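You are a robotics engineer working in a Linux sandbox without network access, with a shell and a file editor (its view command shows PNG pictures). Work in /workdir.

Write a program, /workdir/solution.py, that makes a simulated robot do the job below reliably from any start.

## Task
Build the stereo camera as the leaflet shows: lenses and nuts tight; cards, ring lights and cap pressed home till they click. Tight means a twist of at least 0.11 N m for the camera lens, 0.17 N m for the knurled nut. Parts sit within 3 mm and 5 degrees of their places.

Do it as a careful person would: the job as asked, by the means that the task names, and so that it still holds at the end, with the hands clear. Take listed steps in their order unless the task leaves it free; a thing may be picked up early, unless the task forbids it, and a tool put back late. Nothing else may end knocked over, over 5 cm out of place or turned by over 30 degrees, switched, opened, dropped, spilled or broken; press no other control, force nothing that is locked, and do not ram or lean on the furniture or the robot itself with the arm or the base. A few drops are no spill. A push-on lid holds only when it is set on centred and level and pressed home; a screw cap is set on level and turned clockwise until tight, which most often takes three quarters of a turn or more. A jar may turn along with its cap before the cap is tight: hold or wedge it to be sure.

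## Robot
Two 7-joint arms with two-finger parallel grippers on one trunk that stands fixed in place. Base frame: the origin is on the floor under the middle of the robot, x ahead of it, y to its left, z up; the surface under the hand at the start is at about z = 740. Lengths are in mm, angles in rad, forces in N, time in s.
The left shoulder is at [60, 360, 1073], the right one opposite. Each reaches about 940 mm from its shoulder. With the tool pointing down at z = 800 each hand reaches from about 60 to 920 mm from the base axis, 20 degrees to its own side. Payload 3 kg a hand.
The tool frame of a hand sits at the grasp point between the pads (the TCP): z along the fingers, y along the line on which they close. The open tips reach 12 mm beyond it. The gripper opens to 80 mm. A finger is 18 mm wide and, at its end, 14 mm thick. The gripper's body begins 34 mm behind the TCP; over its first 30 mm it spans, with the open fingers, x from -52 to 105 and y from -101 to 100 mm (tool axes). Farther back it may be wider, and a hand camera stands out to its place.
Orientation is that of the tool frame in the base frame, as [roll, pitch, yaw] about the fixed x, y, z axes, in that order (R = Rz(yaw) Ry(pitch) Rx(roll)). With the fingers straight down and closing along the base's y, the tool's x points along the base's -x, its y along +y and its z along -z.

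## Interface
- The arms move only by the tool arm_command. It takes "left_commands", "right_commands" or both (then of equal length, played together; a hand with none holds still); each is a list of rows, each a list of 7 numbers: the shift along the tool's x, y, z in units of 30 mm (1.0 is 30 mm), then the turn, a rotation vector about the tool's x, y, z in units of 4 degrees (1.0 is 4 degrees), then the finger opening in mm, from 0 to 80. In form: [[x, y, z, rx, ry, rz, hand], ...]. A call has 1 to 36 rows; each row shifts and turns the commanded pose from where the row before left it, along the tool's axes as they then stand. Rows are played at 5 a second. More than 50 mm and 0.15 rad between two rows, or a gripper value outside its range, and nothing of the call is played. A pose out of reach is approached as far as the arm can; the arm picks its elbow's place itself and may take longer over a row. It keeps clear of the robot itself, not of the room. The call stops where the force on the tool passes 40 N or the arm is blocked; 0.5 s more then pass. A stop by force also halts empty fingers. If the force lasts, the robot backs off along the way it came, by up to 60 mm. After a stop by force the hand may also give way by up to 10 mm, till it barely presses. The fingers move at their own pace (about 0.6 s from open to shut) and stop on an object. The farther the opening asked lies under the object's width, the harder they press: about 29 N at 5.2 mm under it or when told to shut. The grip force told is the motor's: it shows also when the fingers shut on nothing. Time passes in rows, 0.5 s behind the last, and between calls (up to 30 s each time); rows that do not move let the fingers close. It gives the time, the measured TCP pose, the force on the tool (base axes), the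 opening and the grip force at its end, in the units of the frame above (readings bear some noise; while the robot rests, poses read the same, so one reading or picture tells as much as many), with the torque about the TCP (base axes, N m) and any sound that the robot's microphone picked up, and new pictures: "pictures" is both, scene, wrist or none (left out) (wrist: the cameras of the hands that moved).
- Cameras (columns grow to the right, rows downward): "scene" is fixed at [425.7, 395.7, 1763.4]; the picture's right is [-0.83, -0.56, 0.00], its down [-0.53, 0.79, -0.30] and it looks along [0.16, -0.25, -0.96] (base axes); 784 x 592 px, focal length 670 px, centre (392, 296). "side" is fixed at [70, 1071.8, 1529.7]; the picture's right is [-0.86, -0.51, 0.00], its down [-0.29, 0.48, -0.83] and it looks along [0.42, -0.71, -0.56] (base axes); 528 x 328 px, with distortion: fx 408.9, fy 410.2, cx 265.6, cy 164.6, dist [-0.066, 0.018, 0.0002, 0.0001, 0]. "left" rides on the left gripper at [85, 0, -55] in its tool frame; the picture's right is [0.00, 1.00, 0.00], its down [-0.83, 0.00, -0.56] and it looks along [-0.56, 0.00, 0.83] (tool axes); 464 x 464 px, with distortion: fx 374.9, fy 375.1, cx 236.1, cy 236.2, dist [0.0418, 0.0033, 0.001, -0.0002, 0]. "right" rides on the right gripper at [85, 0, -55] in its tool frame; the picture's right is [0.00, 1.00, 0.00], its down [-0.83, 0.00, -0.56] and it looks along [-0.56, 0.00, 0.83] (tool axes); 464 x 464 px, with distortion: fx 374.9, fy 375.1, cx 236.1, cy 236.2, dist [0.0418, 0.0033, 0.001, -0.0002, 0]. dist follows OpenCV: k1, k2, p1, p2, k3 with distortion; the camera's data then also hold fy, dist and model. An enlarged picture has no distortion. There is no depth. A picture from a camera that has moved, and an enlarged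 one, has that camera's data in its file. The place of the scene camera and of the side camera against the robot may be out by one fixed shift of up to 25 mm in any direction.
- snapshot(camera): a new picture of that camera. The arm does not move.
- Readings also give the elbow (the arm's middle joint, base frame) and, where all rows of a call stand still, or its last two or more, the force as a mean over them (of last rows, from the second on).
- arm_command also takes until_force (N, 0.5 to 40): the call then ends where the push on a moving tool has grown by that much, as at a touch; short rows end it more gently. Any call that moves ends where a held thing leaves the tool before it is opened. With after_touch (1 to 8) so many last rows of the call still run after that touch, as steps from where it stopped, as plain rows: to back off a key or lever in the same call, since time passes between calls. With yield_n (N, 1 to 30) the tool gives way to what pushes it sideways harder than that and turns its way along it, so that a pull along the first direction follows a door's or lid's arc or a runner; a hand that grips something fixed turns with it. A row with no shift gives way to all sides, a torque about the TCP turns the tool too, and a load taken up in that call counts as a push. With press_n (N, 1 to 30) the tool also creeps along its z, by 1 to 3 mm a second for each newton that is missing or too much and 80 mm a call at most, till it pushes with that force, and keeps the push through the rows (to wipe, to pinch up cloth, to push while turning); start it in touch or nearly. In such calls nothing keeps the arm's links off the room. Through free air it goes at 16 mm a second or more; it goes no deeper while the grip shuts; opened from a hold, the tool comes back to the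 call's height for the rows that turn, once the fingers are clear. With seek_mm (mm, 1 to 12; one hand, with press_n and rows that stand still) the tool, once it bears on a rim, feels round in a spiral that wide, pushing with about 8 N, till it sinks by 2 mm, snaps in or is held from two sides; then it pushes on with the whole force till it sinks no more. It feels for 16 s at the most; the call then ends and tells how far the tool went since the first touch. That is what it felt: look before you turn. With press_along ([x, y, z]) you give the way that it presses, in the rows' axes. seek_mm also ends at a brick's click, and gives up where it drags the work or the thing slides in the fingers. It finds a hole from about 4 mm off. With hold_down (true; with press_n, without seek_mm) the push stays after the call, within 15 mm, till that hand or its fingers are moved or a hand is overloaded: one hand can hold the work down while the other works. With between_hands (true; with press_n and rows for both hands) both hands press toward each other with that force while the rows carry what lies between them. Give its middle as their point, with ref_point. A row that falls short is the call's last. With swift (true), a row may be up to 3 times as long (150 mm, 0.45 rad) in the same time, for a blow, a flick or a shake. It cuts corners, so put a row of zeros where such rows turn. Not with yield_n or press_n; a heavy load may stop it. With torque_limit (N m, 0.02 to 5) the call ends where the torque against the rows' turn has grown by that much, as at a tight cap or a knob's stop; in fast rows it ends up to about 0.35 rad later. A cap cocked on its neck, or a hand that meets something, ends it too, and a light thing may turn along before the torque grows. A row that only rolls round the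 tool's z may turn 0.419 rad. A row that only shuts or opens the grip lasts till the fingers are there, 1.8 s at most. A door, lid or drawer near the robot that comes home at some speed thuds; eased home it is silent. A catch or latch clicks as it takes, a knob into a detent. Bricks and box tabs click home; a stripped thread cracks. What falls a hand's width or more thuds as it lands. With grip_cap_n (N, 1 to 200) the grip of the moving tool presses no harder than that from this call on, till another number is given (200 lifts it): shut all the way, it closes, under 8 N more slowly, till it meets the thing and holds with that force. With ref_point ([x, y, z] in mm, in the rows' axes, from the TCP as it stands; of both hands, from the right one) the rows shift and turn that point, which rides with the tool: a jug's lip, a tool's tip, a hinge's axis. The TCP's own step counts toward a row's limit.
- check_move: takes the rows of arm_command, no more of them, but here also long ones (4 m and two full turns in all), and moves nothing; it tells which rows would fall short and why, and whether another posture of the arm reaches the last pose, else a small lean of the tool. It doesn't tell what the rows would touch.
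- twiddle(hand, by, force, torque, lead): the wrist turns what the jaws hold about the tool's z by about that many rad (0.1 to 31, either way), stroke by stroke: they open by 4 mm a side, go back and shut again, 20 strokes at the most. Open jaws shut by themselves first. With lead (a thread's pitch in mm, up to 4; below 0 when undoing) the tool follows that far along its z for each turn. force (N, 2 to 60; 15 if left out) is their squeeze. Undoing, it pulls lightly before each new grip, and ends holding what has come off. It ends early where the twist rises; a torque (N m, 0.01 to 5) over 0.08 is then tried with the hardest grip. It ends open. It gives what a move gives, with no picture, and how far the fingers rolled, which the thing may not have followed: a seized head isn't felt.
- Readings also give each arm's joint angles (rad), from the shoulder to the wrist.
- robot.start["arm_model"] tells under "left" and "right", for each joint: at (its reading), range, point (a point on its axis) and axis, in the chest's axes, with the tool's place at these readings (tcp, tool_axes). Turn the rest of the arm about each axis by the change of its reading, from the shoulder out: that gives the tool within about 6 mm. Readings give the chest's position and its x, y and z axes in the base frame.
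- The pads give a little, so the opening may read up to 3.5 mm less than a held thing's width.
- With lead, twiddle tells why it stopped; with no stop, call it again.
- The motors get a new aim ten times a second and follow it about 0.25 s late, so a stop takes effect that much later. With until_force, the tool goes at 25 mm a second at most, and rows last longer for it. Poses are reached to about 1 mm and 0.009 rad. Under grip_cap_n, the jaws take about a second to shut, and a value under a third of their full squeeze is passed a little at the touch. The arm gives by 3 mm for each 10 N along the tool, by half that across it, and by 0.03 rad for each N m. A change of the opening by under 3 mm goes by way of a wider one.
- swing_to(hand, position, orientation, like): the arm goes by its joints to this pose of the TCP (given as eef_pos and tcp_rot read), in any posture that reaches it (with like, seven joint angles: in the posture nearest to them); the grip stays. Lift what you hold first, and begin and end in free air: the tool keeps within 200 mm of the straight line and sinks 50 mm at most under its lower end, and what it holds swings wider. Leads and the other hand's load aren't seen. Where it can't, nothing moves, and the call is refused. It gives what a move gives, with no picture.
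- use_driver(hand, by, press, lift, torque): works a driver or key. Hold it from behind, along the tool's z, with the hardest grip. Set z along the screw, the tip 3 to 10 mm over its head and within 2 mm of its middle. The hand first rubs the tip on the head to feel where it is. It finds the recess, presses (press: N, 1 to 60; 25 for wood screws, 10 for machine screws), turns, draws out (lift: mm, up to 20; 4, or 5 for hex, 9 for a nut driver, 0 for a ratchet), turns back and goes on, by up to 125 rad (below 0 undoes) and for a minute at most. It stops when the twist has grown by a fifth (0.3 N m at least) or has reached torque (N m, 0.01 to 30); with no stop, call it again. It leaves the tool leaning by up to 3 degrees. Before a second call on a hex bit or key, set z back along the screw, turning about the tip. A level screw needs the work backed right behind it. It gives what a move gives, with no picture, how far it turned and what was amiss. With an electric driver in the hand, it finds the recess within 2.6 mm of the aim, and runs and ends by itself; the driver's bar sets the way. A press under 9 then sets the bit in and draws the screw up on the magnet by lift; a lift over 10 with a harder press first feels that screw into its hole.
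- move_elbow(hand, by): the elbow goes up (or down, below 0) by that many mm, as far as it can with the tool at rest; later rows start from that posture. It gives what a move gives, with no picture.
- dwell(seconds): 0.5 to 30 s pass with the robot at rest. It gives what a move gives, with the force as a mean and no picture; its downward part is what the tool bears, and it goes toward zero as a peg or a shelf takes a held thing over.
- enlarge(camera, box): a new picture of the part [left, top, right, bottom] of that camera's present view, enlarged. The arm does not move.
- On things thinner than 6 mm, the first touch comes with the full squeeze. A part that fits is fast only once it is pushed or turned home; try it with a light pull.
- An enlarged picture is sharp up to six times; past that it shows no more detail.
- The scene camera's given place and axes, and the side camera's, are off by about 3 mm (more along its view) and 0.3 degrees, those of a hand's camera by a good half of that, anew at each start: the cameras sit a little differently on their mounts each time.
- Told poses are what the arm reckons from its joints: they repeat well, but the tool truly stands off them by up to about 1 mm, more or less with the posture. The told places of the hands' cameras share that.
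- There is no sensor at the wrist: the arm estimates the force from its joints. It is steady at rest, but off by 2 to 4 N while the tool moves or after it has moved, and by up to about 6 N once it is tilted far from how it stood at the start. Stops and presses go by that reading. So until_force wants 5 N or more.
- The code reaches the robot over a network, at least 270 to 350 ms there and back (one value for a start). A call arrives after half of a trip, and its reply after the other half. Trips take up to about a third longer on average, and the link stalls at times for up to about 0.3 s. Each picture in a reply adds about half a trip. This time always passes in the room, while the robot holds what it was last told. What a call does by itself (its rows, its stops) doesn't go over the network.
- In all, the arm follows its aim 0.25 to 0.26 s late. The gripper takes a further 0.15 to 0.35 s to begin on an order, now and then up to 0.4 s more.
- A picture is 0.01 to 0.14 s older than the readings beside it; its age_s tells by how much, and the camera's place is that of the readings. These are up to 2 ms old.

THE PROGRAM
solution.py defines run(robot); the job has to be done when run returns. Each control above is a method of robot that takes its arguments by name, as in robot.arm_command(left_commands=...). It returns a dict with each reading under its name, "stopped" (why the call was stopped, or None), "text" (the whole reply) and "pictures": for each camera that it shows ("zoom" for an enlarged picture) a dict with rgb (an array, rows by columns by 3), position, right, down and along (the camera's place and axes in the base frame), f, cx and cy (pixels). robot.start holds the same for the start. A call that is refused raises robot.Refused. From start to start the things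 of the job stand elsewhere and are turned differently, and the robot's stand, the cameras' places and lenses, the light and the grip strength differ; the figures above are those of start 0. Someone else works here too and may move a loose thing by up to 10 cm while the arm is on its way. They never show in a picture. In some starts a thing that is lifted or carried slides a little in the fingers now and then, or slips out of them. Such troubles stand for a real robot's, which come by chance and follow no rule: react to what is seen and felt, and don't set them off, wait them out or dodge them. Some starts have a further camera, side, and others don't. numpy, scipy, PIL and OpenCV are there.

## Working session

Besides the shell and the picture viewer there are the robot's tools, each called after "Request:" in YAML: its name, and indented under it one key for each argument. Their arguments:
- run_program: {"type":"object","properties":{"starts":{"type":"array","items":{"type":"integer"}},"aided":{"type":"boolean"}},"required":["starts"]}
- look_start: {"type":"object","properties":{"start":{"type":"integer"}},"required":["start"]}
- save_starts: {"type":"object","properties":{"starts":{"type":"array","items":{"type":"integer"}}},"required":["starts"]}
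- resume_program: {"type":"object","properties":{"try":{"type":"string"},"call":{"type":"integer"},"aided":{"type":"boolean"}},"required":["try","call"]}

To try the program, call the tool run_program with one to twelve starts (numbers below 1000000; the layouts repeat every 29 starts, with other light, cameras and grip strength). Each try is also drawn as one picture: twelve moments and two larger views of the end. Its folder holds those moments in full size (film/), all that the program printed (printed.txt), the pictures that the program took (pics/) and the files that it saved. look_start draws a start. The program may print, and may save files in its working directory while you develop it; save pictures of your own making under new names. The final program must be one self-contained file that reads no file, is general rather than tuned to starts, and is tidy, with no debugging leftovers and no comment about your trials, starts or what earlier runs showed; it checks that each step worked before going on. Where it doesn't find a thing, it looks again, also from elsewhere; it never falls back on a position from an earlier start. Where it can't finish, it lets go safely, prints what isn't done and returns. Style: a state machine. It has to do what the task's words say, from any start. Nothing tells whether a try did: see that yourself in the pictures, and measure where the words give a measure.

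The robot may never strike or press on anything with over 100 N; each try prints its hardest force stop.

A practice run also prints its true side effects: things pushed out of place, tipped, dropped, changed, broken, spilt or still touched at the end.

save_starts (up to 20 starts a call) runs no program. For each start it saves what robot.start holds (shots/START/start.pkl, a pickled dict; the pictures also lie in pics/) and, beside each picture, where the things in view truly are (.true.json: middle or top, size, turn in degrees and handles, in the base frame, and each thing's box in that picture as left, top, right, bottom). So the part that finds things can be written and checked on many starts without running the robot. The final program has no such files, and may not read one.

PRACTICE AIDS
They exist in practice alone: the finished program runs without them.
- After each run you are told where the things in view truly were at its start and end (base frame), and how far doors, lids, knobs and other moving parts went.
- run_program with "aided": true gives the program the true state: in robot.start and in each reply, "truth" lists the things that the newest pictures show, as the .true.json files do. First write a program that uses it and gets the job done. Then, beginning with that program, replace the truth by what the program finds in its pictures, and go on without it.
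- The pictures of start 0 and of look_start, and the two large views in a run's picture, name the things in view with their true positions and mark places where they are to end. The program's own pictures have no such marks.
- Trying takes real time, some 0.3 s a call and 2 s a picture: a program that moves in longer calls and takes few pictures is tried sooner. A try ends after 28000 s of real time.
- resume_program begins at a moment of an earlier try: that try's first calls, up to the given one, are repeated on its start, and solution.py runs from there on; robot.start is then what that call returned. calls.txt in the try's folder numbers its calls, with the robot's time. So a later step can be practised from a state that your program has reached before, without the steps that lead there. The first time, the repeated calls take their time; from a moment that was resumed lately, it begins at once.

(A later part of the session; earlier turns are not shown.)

```bash
cd /workdir && cat src/b_vision.py src/c_survey.py
```

```text
# ---------------------------------------------------------------------------------------------
# Fitting shapes to pictures
# ---------------------------------------------------------------------------------------------

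def log_colour(rgb):
    return np.log(np.asarray(rgb, np.float32) + 12)


TONES = log_colour(list(PALETTE.values()))


class View:
    """A picture without distortion, and where it was taken from."""

    def __init__(self, picture, hand=None, mount=np.zeros(6)):
        self.rgb = np.ascontiguousarray(picture['rgb'], np.uint8)
        self.tones = log_colour(cv2.GaussianBlur(self.rgb.astype(np.float32), (0, 0), 0.8))
        self.focal = float(picture['f'])
        self.centre = np.array([picture['cx'], picture['cy']], float)
        self.eye = np.array(picture['position'], float)
        self.axes = np.array([picture['right'], picture['down'], picture['along']], float).T
        self.hand = hand
        self.remount(mount)

    def remount(self, error):
        """Corrects the camera's place by a shift and a turn in its own axes."""
        self.eye = self.eye + self.axes @ error[:3]
        self.axes = self.axes @ Rotation.from_rotvec(error[3:]).as_matrix()

    def project(self, points):
        own = (points - self.eye) @ self.axes
        depth = np.maximum(own[..., 2], 1e-3)
        return self.centre + self.focal * own[..., :2] / depth[..., None], depth

    def rays(self, pixels):
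        flat = (np.atleast_2d(pixels) - self.centre) / self.focal
        return np.c_[flat, np.ones(len(flat))] @ self.axes.T + 1e-9

    def on_level(self, pixels, z):
        rays = self.rays(pixels)
        return self.eye + rays * ((z - self.eye[2]) / np.minimum(rays[:, 2:], -1e-3))

    def inside(self, pixels, border=0.0):
        size = np.array(self.rgb.shape[1::-1])
        return ((pixels >= border) & (pixels <= size - 1 - border)).all(-1)

    def render(self, pixels, things):
        """The colour and the depth that the models give at these pixels."""
        rays = self.rays(pixels)
        depth = np.where(rays[:, 2] < 0, (TABLE - self.eye[2]) / rays[:, 2], 1e6)
        colour = np.zeros(len(rays), int)
        for thing in things + ([self.hand] if self.hand else []):
            eye, own = thing.to_own(self.eye), rays @ thing.axes
            near = np.flatnonzero((thing.bounds.hit(eye, own) < depth)
                                  | (thing.bounds.distance(eye[None]) < 0))
            for solid in thing.solids if len(near) else ():
                hit = solid.hit(eye, own[near])
                front = hit < depth[near]
                depth[near[front]] = hit[front]
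                colour[near[front]] = COLOURS.index(solid.colour)
        return colour, depth


class Edges:
    """The edges that a group of things should show in a view, and the picture across them.

    For each edge point, `strength` tells how much the picture looks like the expected change of
    colour at each of the offsets `across` (mm); `pull` is the way in the room that offsets count.
    """

    def __init__(self, view, group, scene, reach, focus=None):
        scale = view.focal / max(np.linalg.norm(group[0].middle - view.eye), 30)
        step = max(1.5 if max(t.bounds.half[0] for t in group) < 60 else 2.5, 2.5 / scale)
        found = [(thing.to_room(p), t @ thing.axes.T) for thing in group for solid in thing.solids
                 for p, t in [solid.edges(thing.to_own(view.eye), step)]]
        points, tangents = (np.vstack(part) for part in zip(*found))
        pixels, depth = view.project(points)
        keep = view.inside(pixels, 4) & (depth > 15)
        points, tangents, pixels, depth = points[keep], tangents[keep], pixels[keep], depth[keep]
        along = unit(view.project(points + 0.1 * tangents)[0] - pixels)
        normal, per_mm = along[:, ::-1] * [1, -1], view.focal / depth[:, None]
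        things = group + [thing for thing in scene if thing not in group]
        gap = normal * np.maximum(0.4 * per_mm, 0.7)
        colour, seen = view.render(np.vstack([pixels - gap, pixels + gap]), things)
        colour, seen = colour.reshape(2, -1), seen.reshape(2, -1)
        keep = ((colour[0] != colour[1]) & (colour != COLOURS.index('hand')).all(0)
                & (np.abs(seen.min(0) - depth) < 2 + 3 / per_mm[:, 0]))
        self.points, pixels, normal, per_mm = points[keep], pixels[keep], normal[keep], per_mm[keep]
        self.pull = np.c_[normal, -((pixels - view.centre) * normal).sum(1) / view.focal]
        self.pull = self.pull @ view.axes.T
        self.weight = np.ones(len(self.points))
        if focus is not None:
            self.weight /= 1 + ((self.points - focus) ** 2).sum(1) / 60 ** 2
        self.tolerance = max(0.5, 1.0 / scale)
        pitch = self.tolerance / 3
        count = int(reach / pitch) + 2
        self.across = np.arange(-count, count + 1) * pitch
        self.strength = np.zeros((0, len(self.across)))
        if len(self.points):
            change = TONES[colour[1, keep]] - TONES[colour[0, keep]]
            offsets = np.arange(-count - 4, count + 5) * pitch
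            path = pixels[:, None] + (normal * per_mm)[:, None] * offsets[:, None]
            self.strength = self._steps(view, path.astype(np.float32), change)

    @staticmethod
    def _steps(view, path, change):
        """Steps in colour along each path. Hue counts more than brightness, which shadows alter."""
        change = unit(change) * np.minimum(np.linalg.norm(change, axis=1, keepdims=True), 0.9)
        key = change - 0.85 * change.mean(1, keepdims=True)
        key /= np.maximum((key * change).sum(1, keepdims=True), 0.05)
        tones = cv2.remap(view.tones, path[..., 0], path[..., 1], cv2.INTER_LINEAR,
                          borderMode=cv2.BORDER_REPLICATE)
        level = (tones * key[:, None].astype(np.float32)).sum(2)
        kernel = np.array([[-1, -2, -2, -1.5, 0, 1.5, 2, 2, 1]], np.float32) / 5.5
        return np.maximum(cv2.filter2D(level, -1, kernel)[:, 4:-4], 0)

    def slopes(self, pivot):
        """How each edge point's offset changes with a shift and a turn about `pivot`."""
        return np.c_[self.pull, np.cross(self.points - pivot, self.pull)]

    def nearest(self, spread):
        """For each edge point, the offset of the best step near it and how much it counts."""
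        rows = np.arange(len(self.points))
        padded = np.pad(self.strength, ((0, 0), (1, 1)), constant_values=np.inf)
        peaks = (self.strength >= padded[:, :-2]) & (self.strength > padded[:, 2:])
        merit = peaks * np.minimum(self.strength, 0.8) * np.exp(-0.5 * (self.across / spread) ** 2)
        best = np.clip(merit.argmax(1), 1, len(self.across) - 2)
        before, peak, after = (self.strength[rows, best + k] for k in (-1, 0, 1))
        fraction = np.clip(0.5 * (after - before) / np.maximum(2 * peak - before - after, 1e-6), -1, 1)
        offset = self.across[best] + fraction * (self.across[1] - self.across[0])
        return offset, self.weight * peaks[rows, best] * np.clip((peak - 0.1) / 0.3, 0, 1)


def solve(slopes, offsets, weights, tolerance, stiffness, pulled=0.0):
    """Robust least squares, with a spring of `stiffness` that pulls the answer to `pulled`."""
    answer = np.zeros(slopes.shape[1])
    for width in (4, 2, 1, 1):
        share = weights / (1 + ((offsets - slopes @ answer) / (width * tolerance)) ** 2)
        answer = np.linalg.solve((slopes.T * share) @ slopes + np.diag(stiffness),
                                 (slopes.T * share) @ offsets + stiffness * pulled)
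    return answer


def slide(axis, spread):
    return np.r_[axis, 0, 0, 0] * spread


def swivel(axis, degrees):
    return np.r_[0, 0, 0, axis] * np.radians(degrees)


def on_table(thing, spread, degrees):
    """The ways in which a standing thing may be off its assumed place, each at its likely size."""
    ways = [slide(X, spread), slide(Y, spread)]
    return ways if thing.looks_round else ways + [swivel(Z, degrees)]


def fit(views, group, scene, ways, search=True, focus=None):
    """Moves a rigid group of things along `ways` till its edges lie on those in the views.

    Returns the share of edge points that then match, and how many there are.
    """
    ways = np.array(ways).T
    pivot = group[0].middle if focus is None else focus
    size = np.linalg.norm(group[0].bounds.half)
    extent = np.linalg.norm(ways[:3], axis=0) + size * np.linalg.norm(ways[3:], axis=0)
    moved, score, count = np.zeros(ways.shape[1]), 0.0, 0
    for stage in range(0 if search else 1, 4):
        reach = 2.2 * np.linalg.norm(extent[:3]) if stage == 0 else 3.0
        edges = [Edges(view, group, scene, reach, focus) for view in views]
        edges = [e for e in edges if len(e.points)]
        count = sum(len(e.points) for e in edges)
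        if count < 8:
            return 0.0, count
        slopes = [e.slopes(pivot) @ ways for e in edges]
        tolerance = np.mean([e.tolerance for e in edges])
        if stage == 0:
            step = best_on_grid(edges, slopes, extent)
        else:
            offsets, weights = (np.concatenate(part) for part in zip(
                *(e.nearest(tolerance * (3 if stage == 1 else 1.5)) for e in edges)))
            step = solve(np.vstack(slopes), offsets, weights, tolerance,
                         np.full(len(moved), 2.0), -moved)
            close = np.abs(offsets - np.vstack(slopes) @ step) < 1.3 * tolerance
            score = (weights * close).sum() / sum(e.weight.sum() for e in edges)
        moved += step
        for thing in group:
            thing.shift(ways @ step, pivot)
        pivot = pivot + (ways @ step)[:3]
    return score, count


def best_on_grid(edges, slopes, extent):
    """Tries the first three ways on a grid of twice their likely size; gives the best step."""
    ticks = [np.linspace(-2, 2, 2 * int(np.clip(2 * e / 1.2, 1, 8)) + 1) for e in extent[:3]]
    grid = np.array(list(product(*ticks)))
    cell = max(e * (t[1] - t[0]) for e, t in zip(extent, ticks))
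    merit = np.zeros(len(grid))
    for e, slope in zip(edges, slopes):
        pitch, some = e.across[1] - e.across[0], slice(None, None, len(e.points) // 250 + 1)
        kernel = np.ones((1, 2 * int(cell / pitch / 2) + 1), np.uint8)
        strength = cv2.dilate(np.minimum(e.strength[some], 0.6), kernel)
        index = np.rint((slope[some, :len(ticks)] @ grid.T - e.across[0]) / pitch).astype(int)
        merit += e.weight[some] @ np.take_along_axis(strength, index.clip(0, len(e.across) - 1), 1)
    best = grid[(merit * (1 - 0.01 * (grid ** 2).sum(1))).argmax()]
    return np.r_[best, np.zeros(len(extent) - len(best))]


def calibrate(views, base, scene):
    """How a hand camera is off its told place, from views of the base at several wrist turns."""
    spread = np.r_[[2.0] * 3, [0.004] * 3]
    total, scores = np.zeros(6), []
    for stage in range(5):
        slopes, offsets, weights, scores = [], [], [], []
        for view in views:
            copy = base.copy()
            others = [thing for thing in scene if thing is not base]
            scores.append(fit([view], [copy], others, on_table(base, 4, 1), stage == 0)[0])
            edges = Edges(view, [copy], others, 3.0)
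            offset, weight = edges.nearest(1.0)
            true = base.to_room(copy.to_own(edges.points))
            camera = edges.slopes(view.eye)
            slopes.append(np.c_[-camera[:, :3] @ view.axes, -camera[:, 3:] @ view.axes,
                                edges.slopes(base.position)[:, [0, 1, 5]]])
            offsets.append(offset + ((edges.points - true) * edges.pull).sum(1))
            weights.append(weight)
        step = solve(np.vstack(slopes), np.concatenate(offsets), np.concatenate(weights), 0.7,
                     np.r_[8 / spread ** 2, 1e-3, 1e-3, 1], np.r_[-total, 0, 0, 0])
        total += step[:6]
        base.shift(np.r_[step[6:8], 0, 0, 0, step[8]], base.position)
        for view in views:
            view.remount(step[:6])
    misfit = [np.average(np.abs(o), weights=w + 1e-9) for o, w in zip(offsets, weights) if len(o)]
    return total, min(scores), max(misfit, default=np.inf)


# ---------------------------------------------------------------------------------------------
# Finding things on the table
# ---------------------------------------------------------------------------------------------

CELL = 4.0
GRID = np.dstack(np.meshgrid(np.arange(340, 1140, CELL), np.arange(-680, 840, CELL), indexing='ij'))
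HIDDEN = -1
CAST = np.array([0.12, 0.05])   # the hue that grey things have once a picture is balanced
LEAFLET_WIDTH, LEAFLET_SLOPE, LEAFLET_HEIGHT = 410.0, 60.0, 270.0

# The colours told apart in wide views, each with the least share of its full depth that counts.
HUES = {'table': 0.9, 'grey': 1.0, 'red': 0.45, 'orange': 0.8, 'gold': 0.6, 'yellow': 0.7,
        'green': 0.6, 'blue': 0.9, 'purple': 0.55}
MARKS = {
    'base': ('grey', 'black', 'green', 'blue'), 'hood': ('yellow', 'gold'), 'green card': ('green',),
    'blue card': ('blue',), 'ring light': ('grey',), 'projector': ('gold', 'yellow'),
    'cube': ('red',), 'filter': ('purple',), 'cap': ('orange',), 'nut': ('grey',), 'lens': ('black',),
}
SYMMETRY = {'base': 360, 'hood': 180, 'green card': 180, 'blue card': 180, 'projector': 180, 'cube': 90}


def is_any(labels, *colours):
    return np.isin(labels, [COLOURS.index(name) for name in colours])


def balanced(tones):
    """A picture's tones, with the table's blue taken as the measure of the light."""
    bluish = (tones[..., 2] - tones[..., 0] > 0.3) & (tones[..., 1] - tones[..., 0] > 0.15)
    return tones - np.median(tones[bluish], axis=0) + TONES[0] if bluish.mean() > 0.05 else tones


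def sort_colours(view):
    """Labels each pixel with a colour."""
    tones = balanced(view.tones)
    chroma, misfits = np.diff(tones, axis=2), []
    for name, palest in HUES.items():
        hue = np.diff(TONES[COLOURS.index(name)])
        depth = np.clip(chroma @ hue / (hue @ hue), palest, 1.2)
        misfits.append(np.linalg.norm(chroma - depth[..., None] * hue, axis=2))
    labels = np.array([COLOURS.index(name) for name in HUES])[np.argmin(misfits, axis=0)]
    shade = cv2.morphologyEx(tones[..., 1], cv2.MORPH_BLACKHAT, np.ones((45, 45), np.uint8))
    dark = (shade * misfits[0] > 0.055) & (tones[..., 2] < TONES[0, 2] - 0.3)
    labels[dark & is_any(labels, 'table', 'grey', 'blue')] = COLOURS.index('black')
    return labels


def leaflet_board(foot, yaw, width):
    """The leaflet on its stand; it leans away from the robot along `yaw`."""
    cuts = np.linspace(0, LEAFLET_HEIGHT / np.sin(np.radians(LEAFLET_SLOPE)), 25)
    return Thing('leaflet', np.array([*foot, TABLE]), turn(Z, yaw) @ turn(Y, 90 - LEAFLET_SLOPE),
                 [block('white', 30, width, low, high, x=15) for low, high in zip(cuts, cuts[1:])])


class Survey:
    """Wide views of the table, and the search for things in them."""

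    def __init__(self, views):
        self.views, self.labels = views, [sort_colours(view) for view in views]
        for view, labels in zip(self.views, self.labels):
            coarse = np.dstack(np.meshgrid(*[np.arange(2, n, 4) for n in labels.shape[::-1]]))
            hand = is_any(view.render(coarse.reshape(-1, 2), [])[0], 'hand')
            hand = cv2.dilate(hand.reshape(coarse.shape[:2]).astype(np.uint8), np.ones((3, 3)))
            labels[cv2.resize(hand, labels.shape[::-1], interpolation=cv2.INTER_NEAREST) > 0] = HIDDEN
        self.tabletop = self._tabletop()

    def _tabletop(self):
        """The cells of the grid that lie within the outline of the table."""
        bare = (self.share(('table',), TABLE) > 0.6).astype(np.uint8)
        bare = cv2.morphologyEx(bare, cv2.MORPH_OPEN, np.ones((7, 7), np.uint8))
        patches = cv2.findContours(bare, cv2.RETR_EXTERNAL, cv2.CHAIN_APPROX_SIMPLE)[0]
        if patches:
            cv2.fillConvexPoly(bare, cv2.convexHull(max(patches, key=cv2.contourArea)), 2)
        return cv2.erode(bare, np.ones((5, 5), np.uint8)) == 2

    def explain(self, thing, pad=2.0):
        """Blanks out a thing that has been found, so that it is not taken for another."""
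        for view, labels in zip(self.views, self.labels):
            mask = np.zeros(labels.shape, np.uint8)
            for solid in thing.solids:
                pixels, depth = view.project(thing.to_room(solid.grown(pad).edges(X * 1e3, 3.0)[0]))
                if (depth > 10).any():
                    cv2.fillConvexPoly(mask, cv2.convexHull(pixels[depth > 10].astype(np.int32)), 1)
            labels[mask > 0] = HIDDEN

    def share(self, colours, z):
        """For each cell of the grid at height z, the share of views that show these colours."""
        marked, seen = np.zeros((2, *GRID.shape[:2]), np.float32)
        for view, labels in zip(self.views, self.labels):
            pixels = view.project(np.dstack([GRID, np.full(GRID.shape[:2], z)]))[0]
            masks = np.dstack([is_any(labels, *colours), labels != HIDDEN])
            flat = cv2.remap(cv2.blur(masks.astype(np.float32), (3, 3)),
                             pixels.clip(-9, 9999).astype(np.float32), None, cv2.INTER_LINEAR)
            marked, seen = marked + flat[..., 0], seen + flat[..., 1]
        return marked / np.maximum(seen, 0.5)

    def spots(self, model, count):
        """The likeliest places and turns for a thing, judged by its colours alone."""
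        share = self.share(MARKS[model.kind], model.middle[2])
        length, width = np.ptp(model.outline(), axis=0)[:2] / 2
        is_long = length > 50
        if not is_long:
            length = width = (length + width) / 2 + 1
        size = int((length + 20) / CELL)
        cells = np.dstack(np.meshgrid(*[np.arange(-size, size + 1) * CELL] * 2, indexing='ij'))
        yaws, answers = np.arange(0, 180, 5) if is_long else [0], []
        for yaw in yaws:
            own = np.abs(cells @ turn(Z, yaw)[:2, :2])
            off = (own - [length, width]).max(2) if is_long else np.linalg.norm(own, axis=2) - length
            core, rim = off < 0, (off > 5) & (off < 20)
            kernel = core / core.sum() - 0.9 * rim / rim.sum()
            answers.append(cv2.filter2D(share, -1, kernel.astype(np.float32)))
        best, which = np.max(answers, axis=0) * self.tabletop, np.argmax(answers, axis=0)
        for _ in range(count):
            cell = np.unravel_index(best.argmax(), best.shape)
            if best[cell] < 0.1:
                return
            yield GRID[cell], yaws[which[cell]] if is_long else None
            best[np.linalg.norm(GRID - GRID[cell], axis=2) < 22] = 0

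    def best_view(self, thing, scene):
        """The view that shows the thing most fully and largest."""
        def merit(view):
            pixels, depth = view.project(thing.outline(10.0))
            free = view.inside(pixels, 6) & (view.render(pixels, scene)[1] > depth - 15)
            return free.mean() ** 4 * view.focal / np.linalg.norm(thing.middle - view.eye)
        return max(self.views, key=merit)

    def colour_match(self, thing):
        """How well the views show the thing's main colour on it and table around it."""
        inner, outer = [], []
        for view, labels in zip(self.views, self.labels):
            corners = view.project(thing.outline())[0]
            margin = 10 * view.focal / np.linalg.norm(thing.middle - view.eye)
            pixels = np.linspace(corners.min(0) - margin, corners.max(0) + margin, 40)
            pixels = np.dstack(np.meshgrid(*pixels.T)).reshape(-1, 2)
            pixels = pixels[view.inside(pixels)]
            seen = labels[tuple(np.rint(pixels[:, ::-1]).astype(int).T)]
            colour = view.render(pixels, [thing])[0][seen != HIDDEN]
            marked = is_any(seen[seen != HIDDEN], *MARKS[thing.kind])
            inner += list(marked[is_any(colour, thing.body.colour)])
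            outer += list(marked[is_any(colour, 'table')])
        if min(len(inner), len(outer)) < 15:
            return 0.0
        return float(np.clip((np.mean(inner) - 1.5 * np.mean(outer)) / 0.6, 0, 1))

    def confirm(self, thing, scene, spread, degrees):
        """Fits a thing in its best view and tells how well its edges match."""
        view = self.best_view(thing, scene)
        score, count = fit([view], [thing], scene, on_table(thing, spread, degrees))
        return score * min(1.0, count / (150 if thing.bounds.half[0] > 100 else 20))

    def still_shows(self, thing, scene):
        """Whether a thing that was found before is still where it was."""
        copy = thing.copy()
        score = self.confirm(copy, [other for other in scene if other is not thing], 2, 2)
        return (score > 0.4 and self.colour_match(copy) > 0.4
                and np.abs(copy.corners() - thing.corners()).max() < 6)

    def find(self, model, wanted, scene):
        """Up to `wanted` further things that rest as `model` does, each with how sure it is."""
        found = []
        for place, yaw in self.spots(model, wanted + 3) if wanted else ():
            period = SYMMETRY.get(model.kind, 360) if model.axes[2, 2] > 0.9 else 360
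            if yaw is not None:
                yaws, spread, degrees = np.arange(yaw, yaw + period, 180), 9, 2.5
            else:
                yaws, spread, degrees = [0] if model.looks_round else range(0, period, 30), 6, 8
            tries = []
            for angle in yaws:
                thing = model.placed(model.position + [*(place - model.middle[:2]), 0], model.axes)
                thing.shift(swivel(Z, angle), thing.middle)
                tries.append((self.confirm(thing, scene, spread, degrees), thing))
            score, thing = max(tries, key=lambda item: item[0])
            found.append((self.colour_match(thing) * np.sqrt(score), thing))
            found.sort(key=lambda item: -item[0])
            found = [item for k, item in enumerate(found) if all(
                item[1].distance(other.middle[None])[0] > 6 for _, other in found[:k])]
            if sum(sure > 0.8 for sure, _ in found) >= wanted:
                break
        return found[:wanted]

    def leaflet(self):
        """The leaflet, found by the line where its paper meets the table."""
        paper = self.share(('grey',), TABLE) > 0.6
        table = self.share(('table',), TABLE) > 0.6
        wide = cv2.blur(paper.astype(np.float32), (15, 15)) > 0.5
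        points = GRID[np.roll(table, 2, 0) & paper & np.roll(wide, -7, 0) & (GRID[..., 0] > 820)]
        lines = [(yaw, x, own[np.abs(own[:, 0] - x) < 5, 1])
                 for yaw in np.arange(-30, 30.1, 1.0) for own in [points @ turn(Z, yaw)[:2, :2]]
                 for x in np.unique(np.round(own[:, 0] / CELL) * CELL)]
        yaw, x, along = max(lines, key=lambda line: len(line[2]), default=(0, 0, []))
        if len(along) < 15:
            return None
        foot = turn(Z, yaw)[:2, :2] @ [x - 2, (along.min() + along.max()) / 2]
        return leaflet_board(foot, yaw, max(np.ptp(along), 2 * LEAFLET_WIDTH - np.ptp(along)))
```

```bash
cd /workdir && cat src/c_tumbled.py src/z_debug.py brief.sh why.sh ed.py; cat exp_nut.py
```

```text
# ---------------------------------------------------------------------------------------------
# Telling how a part lies
# ---------------------------------------------------------------------------------------------

def spread_directions(count):
    z, a = np.linspace(-1, 1, count + 2)[1:-1], np.arange(count) * np.pi * (3 - np.sqrt(5))
    return np.c_[np.sqrt(1 - z * z) * np.cos(a), np.sqrt(1 - z * z) * np.sin(a), z]


DIRECTIONS = spread_directions(240)
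ANY_ATTITUDES = Rotation.random(2500, random_state=0).as_matrix()
RESTS = np.array([turn(Z, yaw) @ face for face in Rotation.create_group('O').as_matrix()
                  for yaw in np.arange(0, 90, 1.2)])


def tipping(start, end):
    """The shortest turn that takes one direction to another."""
    axis = np.cross(start, end)
    angle = np.arctan2(np.linalg.norm(axis), start @ end)
    return turn(unit(axis) if axis.any() else unit(np.cross(start, [1, 2, 3])), np.degrees(angle))


@lru_cache(None)
def aspects(kind):
    """A part as seen from each direction: points about its middle, their colours and their area."""
    model = standing(kind, 0, 0, z=1e4)
    size, seen = np.linalg.norm(model.bounds.half), []
    pixels = np.array(list(product(np.linspace(-1, 1, 50), repeat=2))) * size
    for direction in DIRECTIONS:
        right, down, along = tipping(Z, -direction).T
        view = View(dict(rgb=np.zeros((3, 3, 3)), position=model.middle - 6 * size * along,
                         right=right, down=down, along=along, f=6 * size, cx=0, cy=0))
        colour, depth = view.render(pixels, [model])
        hits = np.flatnonzero(colour)
        some = hits[np.linspace(0, len(hits) - 1, 160).astype(int)]
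        seen.append((view.eye + view.rays(pixels[some]) * depth[some, None] - model.middle,
                     colour[some], len(hits) * (size / 24.5) ** 2 / len(some)))
    return tuple(np.array(part) for part in zip(*seen))


class Evidence:
    """What a view shows, set against what the known things would make it show."""
    STRIDE = 2

    def __init__(self, view, scene, tabletop):
        self.view = view
        tones = balanced(view.tones)[::self.STRIDE, ::self.STRIDE]
        rows, columns = np.indices(tones.shape[:2])
        pixels = np.c_[columns.ravel(), rows.ravel()] * self.STRIDE
        colour, depth = view.render(pixels, scene)
        cells = np.rint((view.on_level(pixels, TABLE)[:, :2] - GRID[0, 0]) / CELL).astype(int)
        on_top = np.pad(tabletop, 1)[tuple((cells + 1).clip(0, np.array(tabletop.shape) + 1).T)]
        known = np.where(colour == 0, on_top, ~is_any(colour, 'hand')).reshape(rows.shape)
        unlike = np.array([self.unlike(tones, tone) for tone in TONES])
        self.gains = (unlike[colour.reshape(rows.shape), rows, columns] - unlike) * known
        self.depth = depth.reshape(rows.shape)

    @staticmethod
    def unlike(tones, tone):
        """From 0 to 1, how unlikely each pixel is to show this colour in some light or shade."""
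        chroma, hue = np.diff(tones, axis=2) - CAST, np.diff(tone)
        depth = np.clip(chroma @ hue / (hue @ hue + 1e-9), 0.6, 1.0)
        light = np.maximum(np.abs(tones.mean(2) - tone.mean() + 0.05) - 0.55, 0)
        misfit = np.linalg.norm(chroma - depth[..., None] * hue, axis=2) + 0.4 * light
        leeway = 0.15 if (tone == TONES[0]).all() else 0.25 + 0.15 * np.linalg.norm(hue)
        return np.clip(misfit / leeway, 0, 1)

    def lookup(self, points):
        """Where points fall in the picture, and whether nothing known hides them."""
        pixels, depth = self.view.project(points)
        last = np.array(self.depth.shape[::-1]) - 1
        cells = np.rint(pixels / self.STRIDE).astype(int).clip(0, last)
        rows, columns = cells[..., 1], cells[..., 0]
        return rows, columns, self.view.inside(pixels) & (depth < self.depth[rows, columns] + 3)

    def gain(self, points, colours):
        """For each point, how much better its colour explains the picture than what is known."""
        rows, columns, shows = self.lookup(points)
        return shows * self.gains[colours, rows, columns]

    def trace(self, points, kind):
        """For each point, how much it shows of any of a part's colours, above all the main ones."""
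        colours, counts = np.unique(aspects(kind)[1], return_counts=True)
        gains = self.gains[colours] * np.sqrt(counts / counts.max())[:, None, None]
        rows, columns, shows = self.lookup(points)
        return shows * gains.max(0)[rows, columns]

    def support(self, kind, middles, axes):
        """The area of the picture, in square mm, that each of many poses of a part explains."""
        points, colours, areas = aspects(kind)
        which = (np.einsum('ni,nij->nj', self.view.eye - middles, axes) @ DIRECTIONS.T).argmax(1)
        points = middles[:, None] + points[which] @ axes.transpose(0, 2, 1)
        return self.gain(points, colours[which]).sum(1) * areas[which]


def resting(thing, up, floor=TABLE):
    """The thing laid down where it is, with the direction `up` made vertical."""
    thing = thing.placed(thing.position, thing.axes)
    thing.shift(np.r_[0, 0, 0, Rotation.from_matrix(tipping(up, Z)).as_rotvec()], thing.middle)
    thing.position[2] += floor - thing.corners()[:, 2].min()
    return thing


def top_face(thing):
    """The direction in the room that would point up if the thing settled as it lies."""
    along = thing.axes[:, 2]
    sides = [unit(Z - along * along[2])] if thing.is_round else [*thing.axes.T[:2], *-thing.axes.T[:2]]
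    return max([along, -along] + (sides if abs(along[2]) < 0.9 else []), key=lambda face: face[2])


def likeliest_place(kind, views, scene, tabletop, mirages):
    """Where the colours of a part show that nothing known accounts for, and how clearly."""
    ground, half = Ground(scene), np.sort(standing(kind, 0, 0).bounds.half)
    floors, total, seen = ground.heights[ground.cells(GRID)], 0, 0
    points = np.dstack([GRID, floors + half[0]])
    for view in views:
        evidence = Evidence(view, scene, tabletop)
        total, seen = total + evidence.trace(points, kind), seen + evidence.lookup(points)[2]
    merit = cv2.GaussianBlur(np.maximum(total, 0) / np.maximum(seen, 1.5), (0, 0), half[1] / CELL / 2)
    merit *= credit(GRID, kind, mirages) * (floors < TABLE + 110)
    cell = np.unravel_index(merit.argmax(), merit.shape)
    return merit[cell], Thing(kind, np.r_[GRID[cell], floors[cell]], np.eye(3), certainty=GUESSED)


def credit(places, kind, mirages):
    """How far a sighting at each place is to be believed, after those that proved false."""
    count = sum(np.linalg.norm(places[..., :2] - mirage.middle[:2], axis=-1) < 35
                for mirage in mirages if mirage.kind == kind)
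    return 0.4 ** count


def centre_of(guess, evidence, ground):
    """The place near a guess, on the table or on some thing, that most shows a part's colours."""
    half, ticks = np.sort(guess.bounds.half), np.arange(-48, 49, 4)
    offsets = np.array(list(product(ticks, ticks, np.arange(half[0], min(half[2], 45) + 12, 5))))
    middles = offsets + [*guess.middle[:2], TABLE]
    raised = middles + np.outer(ground.heights[ground.cells(middles)] - TABLE, Z)
    middles = np.vstack([middles, raised[raised[:, 2] > middles[:, 2]]])
    ball = DIRECTIONS[::4] * half[1] * np.resize([1.0, 0.4, 0.8, 0.6], (60, 1))
    merit = sum(e.trace(middles[:, None] + ball, guess.kind).mean(1) for e in evidence)
    return middles[(merit - np.linalg.norm((middles - guess.middle)[:, :2], axis=1) / 150).argmax()]


def settle(thing, views, scene):
    """Fits a thing in all six ways, then lays it flat if that suits the views as well."""
    swing = 120 / np.linalg.norm(thing.bounds.half)
    ways = ([slide(axis, 2) for axis in np.eye(3)]
            + [swivel(axis, swing) for axis in thing.axes.T[:2 if thing.is_round else 3]])
    for _ in range(2):
        score, count = fit(views, [thing], scene, ways, False)
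    lowest = thing.corners()[:, 2].min()
    is_raised = lowest > TABLE + 3
    flat = resting(thing, top_face(thing), lowest if is_raised else TABLE)
    if np.abs(flat.corners() - thing.corners()).max() < 6:
        ways = on_table(flat, 2, swing) + [slide(Z, 2)] * int(is_raised)
        flat_score, flat_count = fit(views, [flat], scene, ways, False)
        if flat_score > score - 0.05:
            return flat, flat_score + 0.05, flat_count
    return thing, score, count


def identify(guess, views, scene, tabletop):
    """How a part lies near a guessed place, in whatever attitude. Also gives how sure that is."""
    kind, random = guess.kind, np.random.default_rng(0)
    evidence = [Evidence(view, scene, tabletop) for view in views]
    size = np.linalg.norm(guess.bounds.half)
    corners = guess.to_own(guess.corners()) - guess.bounds.centre

    def support(middles, axes):
        sunk = np.maximum(TABLE - 1 - middles[:, 2] - (axes[:, 2] @ corners.T).min(1), 0)
        return sum(e.support(kind, middles, axes) for e in evidence) - 8 * size * sunk

    def improve(middle, axes, millimetres, degrees):
        for scale in 0.8 ** np.arange(11):
            steps = random.normal(size=(70, 6)) * scale * np.repeat([millimetres, degrees], 3)
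            turns = Rotation.from_rotvec(steps[:, 3:], degrees=True)
            best = np.argsort(support(middle + steps[:, :3], turns.as_matrix() @ axes))[-7:]
            middle, axes = middle + steps[best, :3].mean(0), turns[best].mean().as_matrix() @ axes
        return support(middle[None], axes[None])[0], middle, axes

    attitudes = np.concatenate([RESTS, ANY_ATTITUDES])
    middles = centre_of(guess, evidence, Ground(scene)) + random.normal(0, 2.5, (len(attitudes), 3))
    middles[:len(RESTS):2, 2] = TABLE - (RESTS[::2, 2] @ corners.T).min(1)
    merit, tries = support(middles, attitudes), []
    for _ in range(10):
        best = merit.argmax()
        tries.append(improve(middles[best], attitudes[best], size / 6, 400 / size ** 0.9))
        change = attitudes[best].T @ attitudes
        twist = wrap(np.degrees(np.arctan2(change[:, 1, 0], change[:, 0, 0])), SYMMETRY.get(kind, 1))
        merit[(change[:, 2, 2] > 0.8) & (np.abs(twist) < 30)] = -np.inf
    tries.sort(key=lambda item: -item[0])
    most, middle, axes = tries[0]
    found = []
    for _, middle, axes in tries[:3] + [improve(middle, axes @ turn(Y, 180), size / 12, 4)]:
        if kind == 'filter' and axes[2, 2] < 0:     # it is the same either way up
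            axes = axes @ turn(Y, 180)
        thing, score, count = settle(guess.placed(middle - axes @ guess.bounds.centre, axes), views, scene)
        area = support(thing.middle[None], thing.axes[None])[0]
        found.append(((score - 0.3) * count * np.clip(area / max(most, 1), 0, 1), score, area, thing))
    _, score, area, thing = max(found, key=lambda item: item[0])
    return score * np.clip(area / (20 * len(views) * aspects(kind)[2].min()), 0, 1), thing


# ===== development hooks =====
import pickle, time, traceback
LOG = open('log.txt', 'w')
CALLS = [0]
TRUTH = {}
NAME = {'camera base': 'base', 'camera cube': 'cube', 'pattern projector': 'projector', 'camera hood': 'hood', 'lens filter': 'filter', 'image card': 'green card', 'power card': 'blue card', 'camera lens': 'lens', 'knurled nut': 'nut', 'ring light': 'ring light', 'projector cap': 'cap'}
VIEWS = []
def log(*a):
    LOG.write(' '.join(str(np.round(x, 2).tolist()) if isinstance(x, (np.ndarray, float, np.floating)) else str(x) for x in a) + '\n'); LOG.flush()
class Spy:
    def __init__(s, r): s.r = r; s.start = r.start; s.Refused = r.Refused; s.last = r.start
    def __getattr__(s, name):
        def call(**k):
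            out = getattr(s.r, name)(**k); CALLS[0] += 1
            if 't' in out: s.last = out
            if out.get('truth'): TRUTH['now'] = out['truth']
            if name == 'arm_command':
                h = 'left' if 'left_commands' in k else 'right'
                log('   .', CALLS[0], out['t'], h[0], len(k[h + '_commands']), {a[:5]: b for a, b in k.items() if 'comm' not in a and a not in ('swift', 'press_along')} or '', out[h + '_eef_pos'], 'F', out[h + '_wrist_force'], 'Tz', out[h + '_wrist_torque'][2], 'w', out[h + '_grip_width'], out[h + '_grip_force'], 'q', np.round(out[h + '_joint angles'], 1).tolist(),
                    [l[:150].replace('the force on the tool changed by as much as was asked', 'force') for l in out['text'].split('\n') if l and not l.startswith(('left_', 'right_', 'chest', 't:', 'left joints', 'right joints'))] or '')
            if name == 'swing_to': log('   swing', CALLS[0], out['t'], k['hand'], out[k['hand'] + '_eef_pos'], out[k['hand'] + '_joint angles'], out['stopped'])
            if name == 'twiddle': log('   . twiddle', CALLS[0], out['t'], out['fingers rolled'], out['strokes'], out['stopped'], out[k['hand'] + '_eef_pos'])
            if name == 'check_move' and 'would fall short' in out['text']: log('   check', out['text'][:400])
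            return out
        return call
def truth_near(thing):
    c = [t for t in TRUTH.get('now', []) if NAME.get(t['name']) == thing.kind]
    if not c: return ''
    t = min(c, key=lambda t: np.linalg.norm(np.array(t['centre']) - thing.middle))
    return 'truth %s yaw %s tilt %s foot %s' % (t['centre'], t['yaw'], t['tilt'], t['foot_top_z'][0])
_fit = fit
def fit(views, group, scene, ways, search=True, focus=None):
    p, a = group[0].position.copy(), group[0].axes.copy()
    r = _fit(views, group, scene, ways, search, focus)
    import sys
    who = sys._getframe(1).f_code.co_name
    if who not in ('confirm', 'calibrate', 'settle'):
        g = group[0]
        log('      fit', who, g.kind, len(group), 'score %.2f n %d' % r, 'moved', g.position - p, Rotation.from_matrix(g.axes @ a.T).as_rotvec(degrees=True), 'at', g.position, round(g.yaw, 1), truth_near(g))
    return r
_identify, _likeliest = identify, likeliest_place
def identify(guess, *a):
    sure, t = _identify(guess, *a); log('   identify', t.kind, 'sure %.2f' % sure, t.middle, 'lean', round(t.lean), 'guess', guess.middle, truth_near(t)); return sure, t
def likeliest_place(kind, views, *a):
    merit, t = _likeliest(kind, views, *a); log('   likeliest', kind, len(views), 'merit %.2f' % merit, t.middle, truth_near(t)); return merit, t
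_look = Arm.look
def look(s):
    v = _look(s); VIEWS.append((CALLS[0], s.side, v.rgb, v.focal, v.centre, v.eye.copy(), v.axes.copy(), s.measured, float(s.reading('grip_width')), TRUTH.get('now')))
    log('   look', len(VIEWS) - 1, s.measured)
    return v
Arm.look = look
def wrap_state(name):
    f = getattr(Builder, name)
    def g(s):
        log('==', name, s.robot.last['t'], len(s.mounted))
        t0 = time.process_time()
        try: r = f(s)
        except Exception as e:
            if 'no way' in str(e): s.setbacks += 4
            log('!!', name, type(e).__name__, e, '' if isinstance(e, Setback) else traceback.format_exc()); raise
        if name == 'choose' and s.move and r.__name__ in ('sight', 'approach'):
            m = s.move; log('   plan', m.arm.side, m.part.kind, 'resume' if m.is_resumed else 'step' if m.is_step else 'tumble' if m.is_tumble else 'relocate', m.width, m.pick, '->', m.place, 'cost', m.cost, 'cpu', time.process_time() - t0)
        if name == 'survey': log('   found', [(t.kind[:5] + '?!!'[t.certainty] * (t.certainty != 1), *t.position[:2].round().astype(int).tolist(), round(t.yaw)) for t in s.scene if t not in s.mounted], 'missing', s.missing)
        if name == 'calibrate': log('   mounts', *[np.r_[a.mount[:3], np.degrees(a.mount[3:])] for a in s.arms])
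        if s.stale: log('   STALE')
        return r
    g.__name__ = name
    setattr(Builder, name, g)
for n in STATES_TO_LOG: wrap_state(n)
def run(robot):
    b = Builder(Spy(robot))
    try: b.run()
    finally:
        log('end', b.robot.last['t'], len(b.mounted))
        pickle.dump([(v[0], v[1], cv2.imencode('.png', v[2])[1]) + v[3:] for v in VIEWS], open('views.pkl', 'wb'))
#!/bin/bash
# brief.sh run from_time to_time [width]
awk -v a=$2 -v b=$3 '/^== /{t=$3} t>=a && t<=b' runs/$1/log.txt | sed -E 's/ q \[[^]]*\]//; s/; the commanded pose.*//; s/ \((left|right) hand\)//; s/, /,/g; s/^ +/ /' | cut -c1-${4:-200}
#!/bin/bash
# why.sh run [before] [n]: context before the first n setbacks
grep -m${3:-1} -B${2:-8} "^!!" runs/$1/log.txt | cut -c1-${4:-230}
def sub(f,a,b):
    f=f if '/' in f or f.endswith('.py') or f.endswith('.sh') else [p for p in __import__('glob').glob('/workdir/src/*.py') if f in p][0]
    s=open(f).read(); assert s.count(a)==1,(f,a,s.count(a)); open(f,'w').write(s.replace(a,b))
def between(f,a,b,new):
    f=[p for p in __import__('glob').glob('/workdir/src/*.py') if f in p][0]
    s=open(f).read(); i=s.index(a); j=s.index(b,i) if b else len(s); open(f,'w').write(s[:i]+new+s[j:])

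def run(robot):
    """development only: what torque do strokes on a seated nut reach?"""
    r = Spy(robot); st = dict(robot.start); st.setdefault('chest position', [0.2, 0, 1072.7]); r.start = st
    side = 'left' if st['left_eef_pos'][2] < 800 else 'right'
    arm = Arm(r, side); arm.opening = 32.2; end = arm.pose.copy(); log('start', end); end[4:] = -26, 0
    def truth():
        T = r.enlarge(camera=side, box=[0, 0, 464, 464]).get('truth') or []
        log('T', [(t['name'][-4:], t['centre'], t['yaw']) for t in T if t['name'] in ('camera base', 'knurled nut') and np.linalg.norm(np.array(t['centre']) - end[:3]) < 160])
    def swing(angles):
        for a in angles: arm.to(turned_about(end, end, a), (30, 21))
    at = 0; end[2] = 778.5
    def tz(n):
        out = []
        for _ in range(n):
            arm.reply = r.dwell(seconds=0.5); out.append(float(arm.reading('wrist_torque')[2]))
        return out
    def ready(span):
        swing(np.linspace(at, span, 5)[1:]); arm.wait().play(swift=True)
        arm.grip(0).wait().play(grip_cap_n=31)
    for k in range(2):
        ready(40); a = tz(5); swing(np.linspace(40, 0, 11)[1:]); arm.play(); b = [float(arm.reading('wrist_torque')[2])] + tz(6); at = 0
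        if not k: log('R', arm.reply['text'])
        arm.grip(32.2).play(); c = tz(5); log('R closed', a, 'turned', b, 'open', c)
    for name, steps in (('slow1', [1] * 30), ('slow2', [2] * 20), ('ramp', [.3, .3, .5, .5, 1, 1, 2, 2] + [4] * 8), ('wait', [0, 0, 0, 0] + [4] * 10), ('back', [-2, -2, -2] + [4] * 10)):
        res = []
        for limit in (.10, .14, .18, .14, .18):
            span = 45; ready(span); swing(span - np.cumsum(steps))
            stopped = arm.wait().play(torque_limit=limit); at = arm.pose[3] - end[3]
            res.append('%.2f:%s' % (limit, 'S%d' % (span - at) if stopped else '--'))
            arm.grip(32.2).play()
        log('R', name, *res)
    truth()
```

```bash
cd /workdir && ls runs | tail -20; grep -E "^(!!|end|   (plan|identify|likeliest|STALE|found))" runs/019_start13/log.txt | cut -c1-260
```

```text
018_start16
018_start2
018_start3
018_start4
018_start5
018_start6
019_start0
019_start1
019_start11
019_start12
019_start13
019_start15
019_start2
019_start3
019_start4
019_start6
019_start8
019_start9
020_start12
021_start12
   found [('base', 590, 33, -73), ('hood', 779, 52, 90), ('green', 726, 307, 91), ('blue ', 727, 368, 90), ('ring ', 544, -299, 0), ('ring ', 715, -354, 0), ('proje', 715, 120, 22), ('cube', 821, 270, -10), ('cube', 535, 341, 4), ('filte', 727, -140, 0), ('fil
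   plan left green card step 9.7 [726.48, 307.01, 784.0, 0.85, 0.0, 0.0] -> [577.54, 72.01, 791.0, -162.68, 0.0, 0.0] cost 0.46 cpu 0.15
   plan left blue card step 9.7 [726.53, 367.66, 784.0, 0.39, 0.0, 0.0] -> [600.49, 0.65, 790.9, -162.86, 0.0, 0.0] cost 0.43 cpu 0.05
   plan left projector relocate 17.8 [715.3, 119.59, 799.5, -23.41, 0.0, 0.0] -> [508.0, -80.0, 799.5, -53.41, 0.0, 0.0] cost 13.54 cpu 0.33
   plan left projector step 33.8 [507.99, -79.91, 777.0, -8.66, 0.0, 0.0] -> [589.65, 36.67, 788.92, -72.92, 0.0, 0.0] cost 0.28 cpu 0.04
   plan left cube step 29.7 [534.83, 341.18, 765.0, -86.37, 0.0, 0.0] -> [567.38, 109.21, 777.34, -72.83, 0.0, 0.0] cost 0.14 cpu 0.06
   plan left cube step 29.7 [821.2, 270.46, 765.0, -10.04, 0.0, 0.0] -> [611.71, -34.6, 777.06, -72.82, 0.0, 0.0] cost 2.73 cpu 0.04
!! carry Setback the cube has left the fingers 
   found [('base', 590, 37, -73), ('hood', 779, 52, 90), ('ring ', 544, -299, 0), ('ring ', 715, -354, 0), ('filte', 727, -140, 0), ('filte', 556, -445, 0), ('cap', 787, -147, 0), ('nut', 576, 239, 0), ('nut', 645, 281, 0), ('lens', 600, -180, 0), ('lens', 469
   identify cube sure 0.77 [1073.07, 390.2, 754.8] lean 90 guess [1073.55, 392.48, 758.8] truth [1070.0, 391.0, 755.0] yaw -145.0 tilt 90 foot 740.0
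!! choose Setback there is no way to fetch a cube 
   found [('base', 590, 37, -73), ('hood', 779, 52, 90), ('ring ', 544, -299, 0), ('ring ', 715, -354, 0), ('filte', 727, -140, 0), ('filte', 556, -445, 0), ('cap', 787, -147, 0), ('nut', 576, 239, 0), ('nut', 645, 281, 0), ('lens', 600, -180, 0), ('lens', 469
!! choose Setback there is no way to fetch a cube 
   found [('base', 590, 37, -73), ('hood', 779, 52, 90), ('ring ', 544, -299, 0), ('ring ', 715, -354, 0), ('filte', 727, -140, 0), ('filte', 556, -445, 0), ('cap', 787, -147, 0), ('nut', 576, 239, 0), ('nut', 645, 281, 0), ('lens', 600, -180, 0), ('lens', 469
!! choose Setback there is no way to fetch a cube 
end 260.6 4
```

```bash
cd /workdir && grep -E "^(!!|end|   (plan|identify|likeliest|STALE))" runs/019_start9/log.txt | cut -c1-200 | head -50; ls runs/019_start9 runs/019_start9/film
```

```text
   plan left green card step 9.7 [776.73, 409.69, 784.0, 1.77, 0.0, 0.0] -> [726.26, 139.89, 791.0, 1.42, 0.0, 0.0] cost 0.36 cpu 0.14
!! set_down Setback the green card does not go in 
!! carry Setback the base is not where it was 
   STALE
!! carry Setback the base is not where it was 
   STALE
   STALE
!! set_down Setback the green card does not go in 
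   STALE
   STALE
!! set_down Setback the green card does not go in 
   STALE
   STALE
!! set_down Setback the green card does not go in 
   STALE
   STALE
   STALE
   STALE
   STALE
   plan left green card step 9.7 [776.54, 410.12, 784.0, 0.18, 0.0, 0.0] -> [724.6, 156.77, 790.75, -178.79, 0.0, 0.0] cost 0.53 cpu 0.13
!! carry Setback the green card has left the fingers 
   likeliest green card 6 merit 0.76 [852.0, 412.0, 764.0] truth [850.0, 416.0, 745.0] yaw 40.0 tilt 90 foot 740.0
   identify green card sure 0.85 [850.48, 415.92, 745.57] lean 87 guess [852.0, 412.0, 764.0] truth [850.0, 416.0, 745.0] yaw 40.0 tilt 90 foot 740.0
   plan left green card step 37.3 [843.39, 398.56, 760.44, 67.86, -22.0, -1.66] -> [725.04, 170.29, 795.33, 91.18, 64.63, 0.0] cost 22.65 cpu 0.07
!! carry Setback the green card has left the fingers 
   identify green card sure 0.87 [933.91, 347.85, 745.1] lean 90 guess [905.54, 343.3, 769.0] truth [933.0, 348.0, 745.0] yaw 33.0 tilt 90 foot 740.0
   plan left hood relocate 20.0 [871.78, 220.85, 832.18, -19.58, -10.0, 0.0] -> [652.0, 520.0, 832.18, -19.58, -10.0, 0.0] cost 15.14 cpu 0.74
   plan left green card step 37.3 [920.39, 347.23, 756.93, 2.64, -30.0, -0.0] -> [724.32, 168.35, 789.28, 91.14, 60.0, 0.0] cost 19.11 cpu 0.08
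   plan left blue card step 9.7 [776.55, 469.16, 784.0, 1.08, 0.0, 0.0] -> [726.49, 80.64, 791.46, 1.16, 0.0, 0.0] cost 0.35 cpu 0.04
   plan left projector step 33.8 [569.38, 277.28, 777.0, -47.07, 0.0, 0.0] -> [725.75, 118.72, 789.0, -88.73, 0.0, 0.0] cost 0.1 cpu 0.04
   plan left cube step 29.7 [510.36, 408.56, 765.0, -29.76, 0.0, 0.0] -> [723.63, 193.97, 777.2, -88.77, 0.0, 0.0] cost 0.13 cpu 0.06
   plan left cube step 29.7 [635.54, 235.93, 765.0, -98.2, 0.0, 0.0] -> [726.92, 43.91, 777.08, -88.62, 0.0, 0.0] cost 0.2 cpu 0.04
!! carry Setback the cube has left the fingers 
   identify cube sure 0.76 [638.54, 239.59, 759.55] lean 1 guess [638.7, 239.57, 758.8] truth [638.0, 240.0, 759.0] yaw 78.0 tilt 0 foot 740.0
   plan left cube step 29.7 [638.77, 239.68, 765.75, -12.18, 0.0, 0.0] -> [727.02, 43.91, 777.08, -88.74, 0.0, 0.0] cost 0.21 cpu 0.05
   plan right lens relocate 29.2 [548.27, -295.04, 772.5, 60.0, 0.0, 0.0] -> [580.0, 184.0, 772.5, 90.0, 0.0, 0.0] cost 8.18 cpu 0.86
   plan left lens step 29.2 [580.89, 184.94, 772.5, -59.9, 0.0, 0.0] -> [723.14, 193.55, 817.69, -18.63, 0.0, 0.0] cost 0.15 cpu 0.13
   plan left lens relocate 29.2 [807.71, 12.23, 773.88, -15.0, -10.0, 0.0] -> [628.0, -32.0, 773.88, -75.0, -10.0, 0.0] cost 10.77 cpu 0.43
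   plan left lens step 29.2 [627.71, -32.37, 772.5, -74.97, 0.0, 0.0] -> [727.1, 43.73, 817.14, -33.65, 0.0, 0.0] cost 0.16 cpu 0.08
   plan left hood step 53.8 [652.4, 519.54, 805.0, -94.65, 0.0, 0.0] -> [725.44, 118.75, 816.62, -88.77, 0.0, 0.0] cost 0.3 cpu 0.04
   plan left nut step 24.2 [715.74, 326.07, 757.23, -30.0, -26.0, 0.0] -> [721.95, 260.03, 774.28, -50.68, -26.0, 0.0] cost 8.46 cpu 0.12
   plan left nut relocate 24.2 [524.11, 500.86, 754.5, -30.0, 0.0, 0.0] -> [604.0, -32.0, 754.5, -90.0, 0.0, 0.0] cost 17.4 cpu 0.48
   plan right nut step 24.2 [604.91, -32.76, 757.23, 39.9, -26.0, 0.0] -> [730.55, -23.77, 774.08, 129.42, -26.0, 0.0] cost 9.36 cpu 0.08
   plan left filter step 33.1 [666.7, -157.68, 759.88, -45.0, -10.0, 0.0] -> [727.61, 196.05, 849.24, -44.94, -10.0, 0.0] cost 1.33 cpu 0.12
   plan right filter step 33.1 [757.22, -115.37, 759.88, 60.0, -10.0, 0.0] -> [729.52, 44.09, 849.61, 75.0, -10.0, 0.0] cost 0.62 cpu 0.06
   plan left ring light step 53.4 [563.3, 49.58, 755.5, -75.0, 0.0, 0.0] -> [728.67, 194.43, 845.79, -60.59, 0.0, 0.0] cost 0.01 cpu 0.12
   plan left ring light step 53.4 [591.57, -120.72, 755.5, -90.0, 0.0, 0.0] -> [725.36, 43.65, 845.94, -75.75, 0.0, 0.0] cost 0.03 cpu 0.07
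   plan right cap step 29.0 [687.71, -279.72, 756.38, 45.0, -10.0, 0.0] -> [727.12, 118.71, 846.67, 44.07, -10.0, 0.0] cost 4.03 cpu 0.04
end 1257.3 15
runs/019_start9:
calls.txt
film
film.png
log.txt
pics
printed.txt
solution.py
views.pkl

runs/019_start9/film:
00_0s.png
01_36s.png
02_84s.png
03_122s.png
04_175s.png
05_250s.png
06_388s.png
07_567s.png
08_776s.png
09_915s.png
10_1083s.png
11_1257s.png
```

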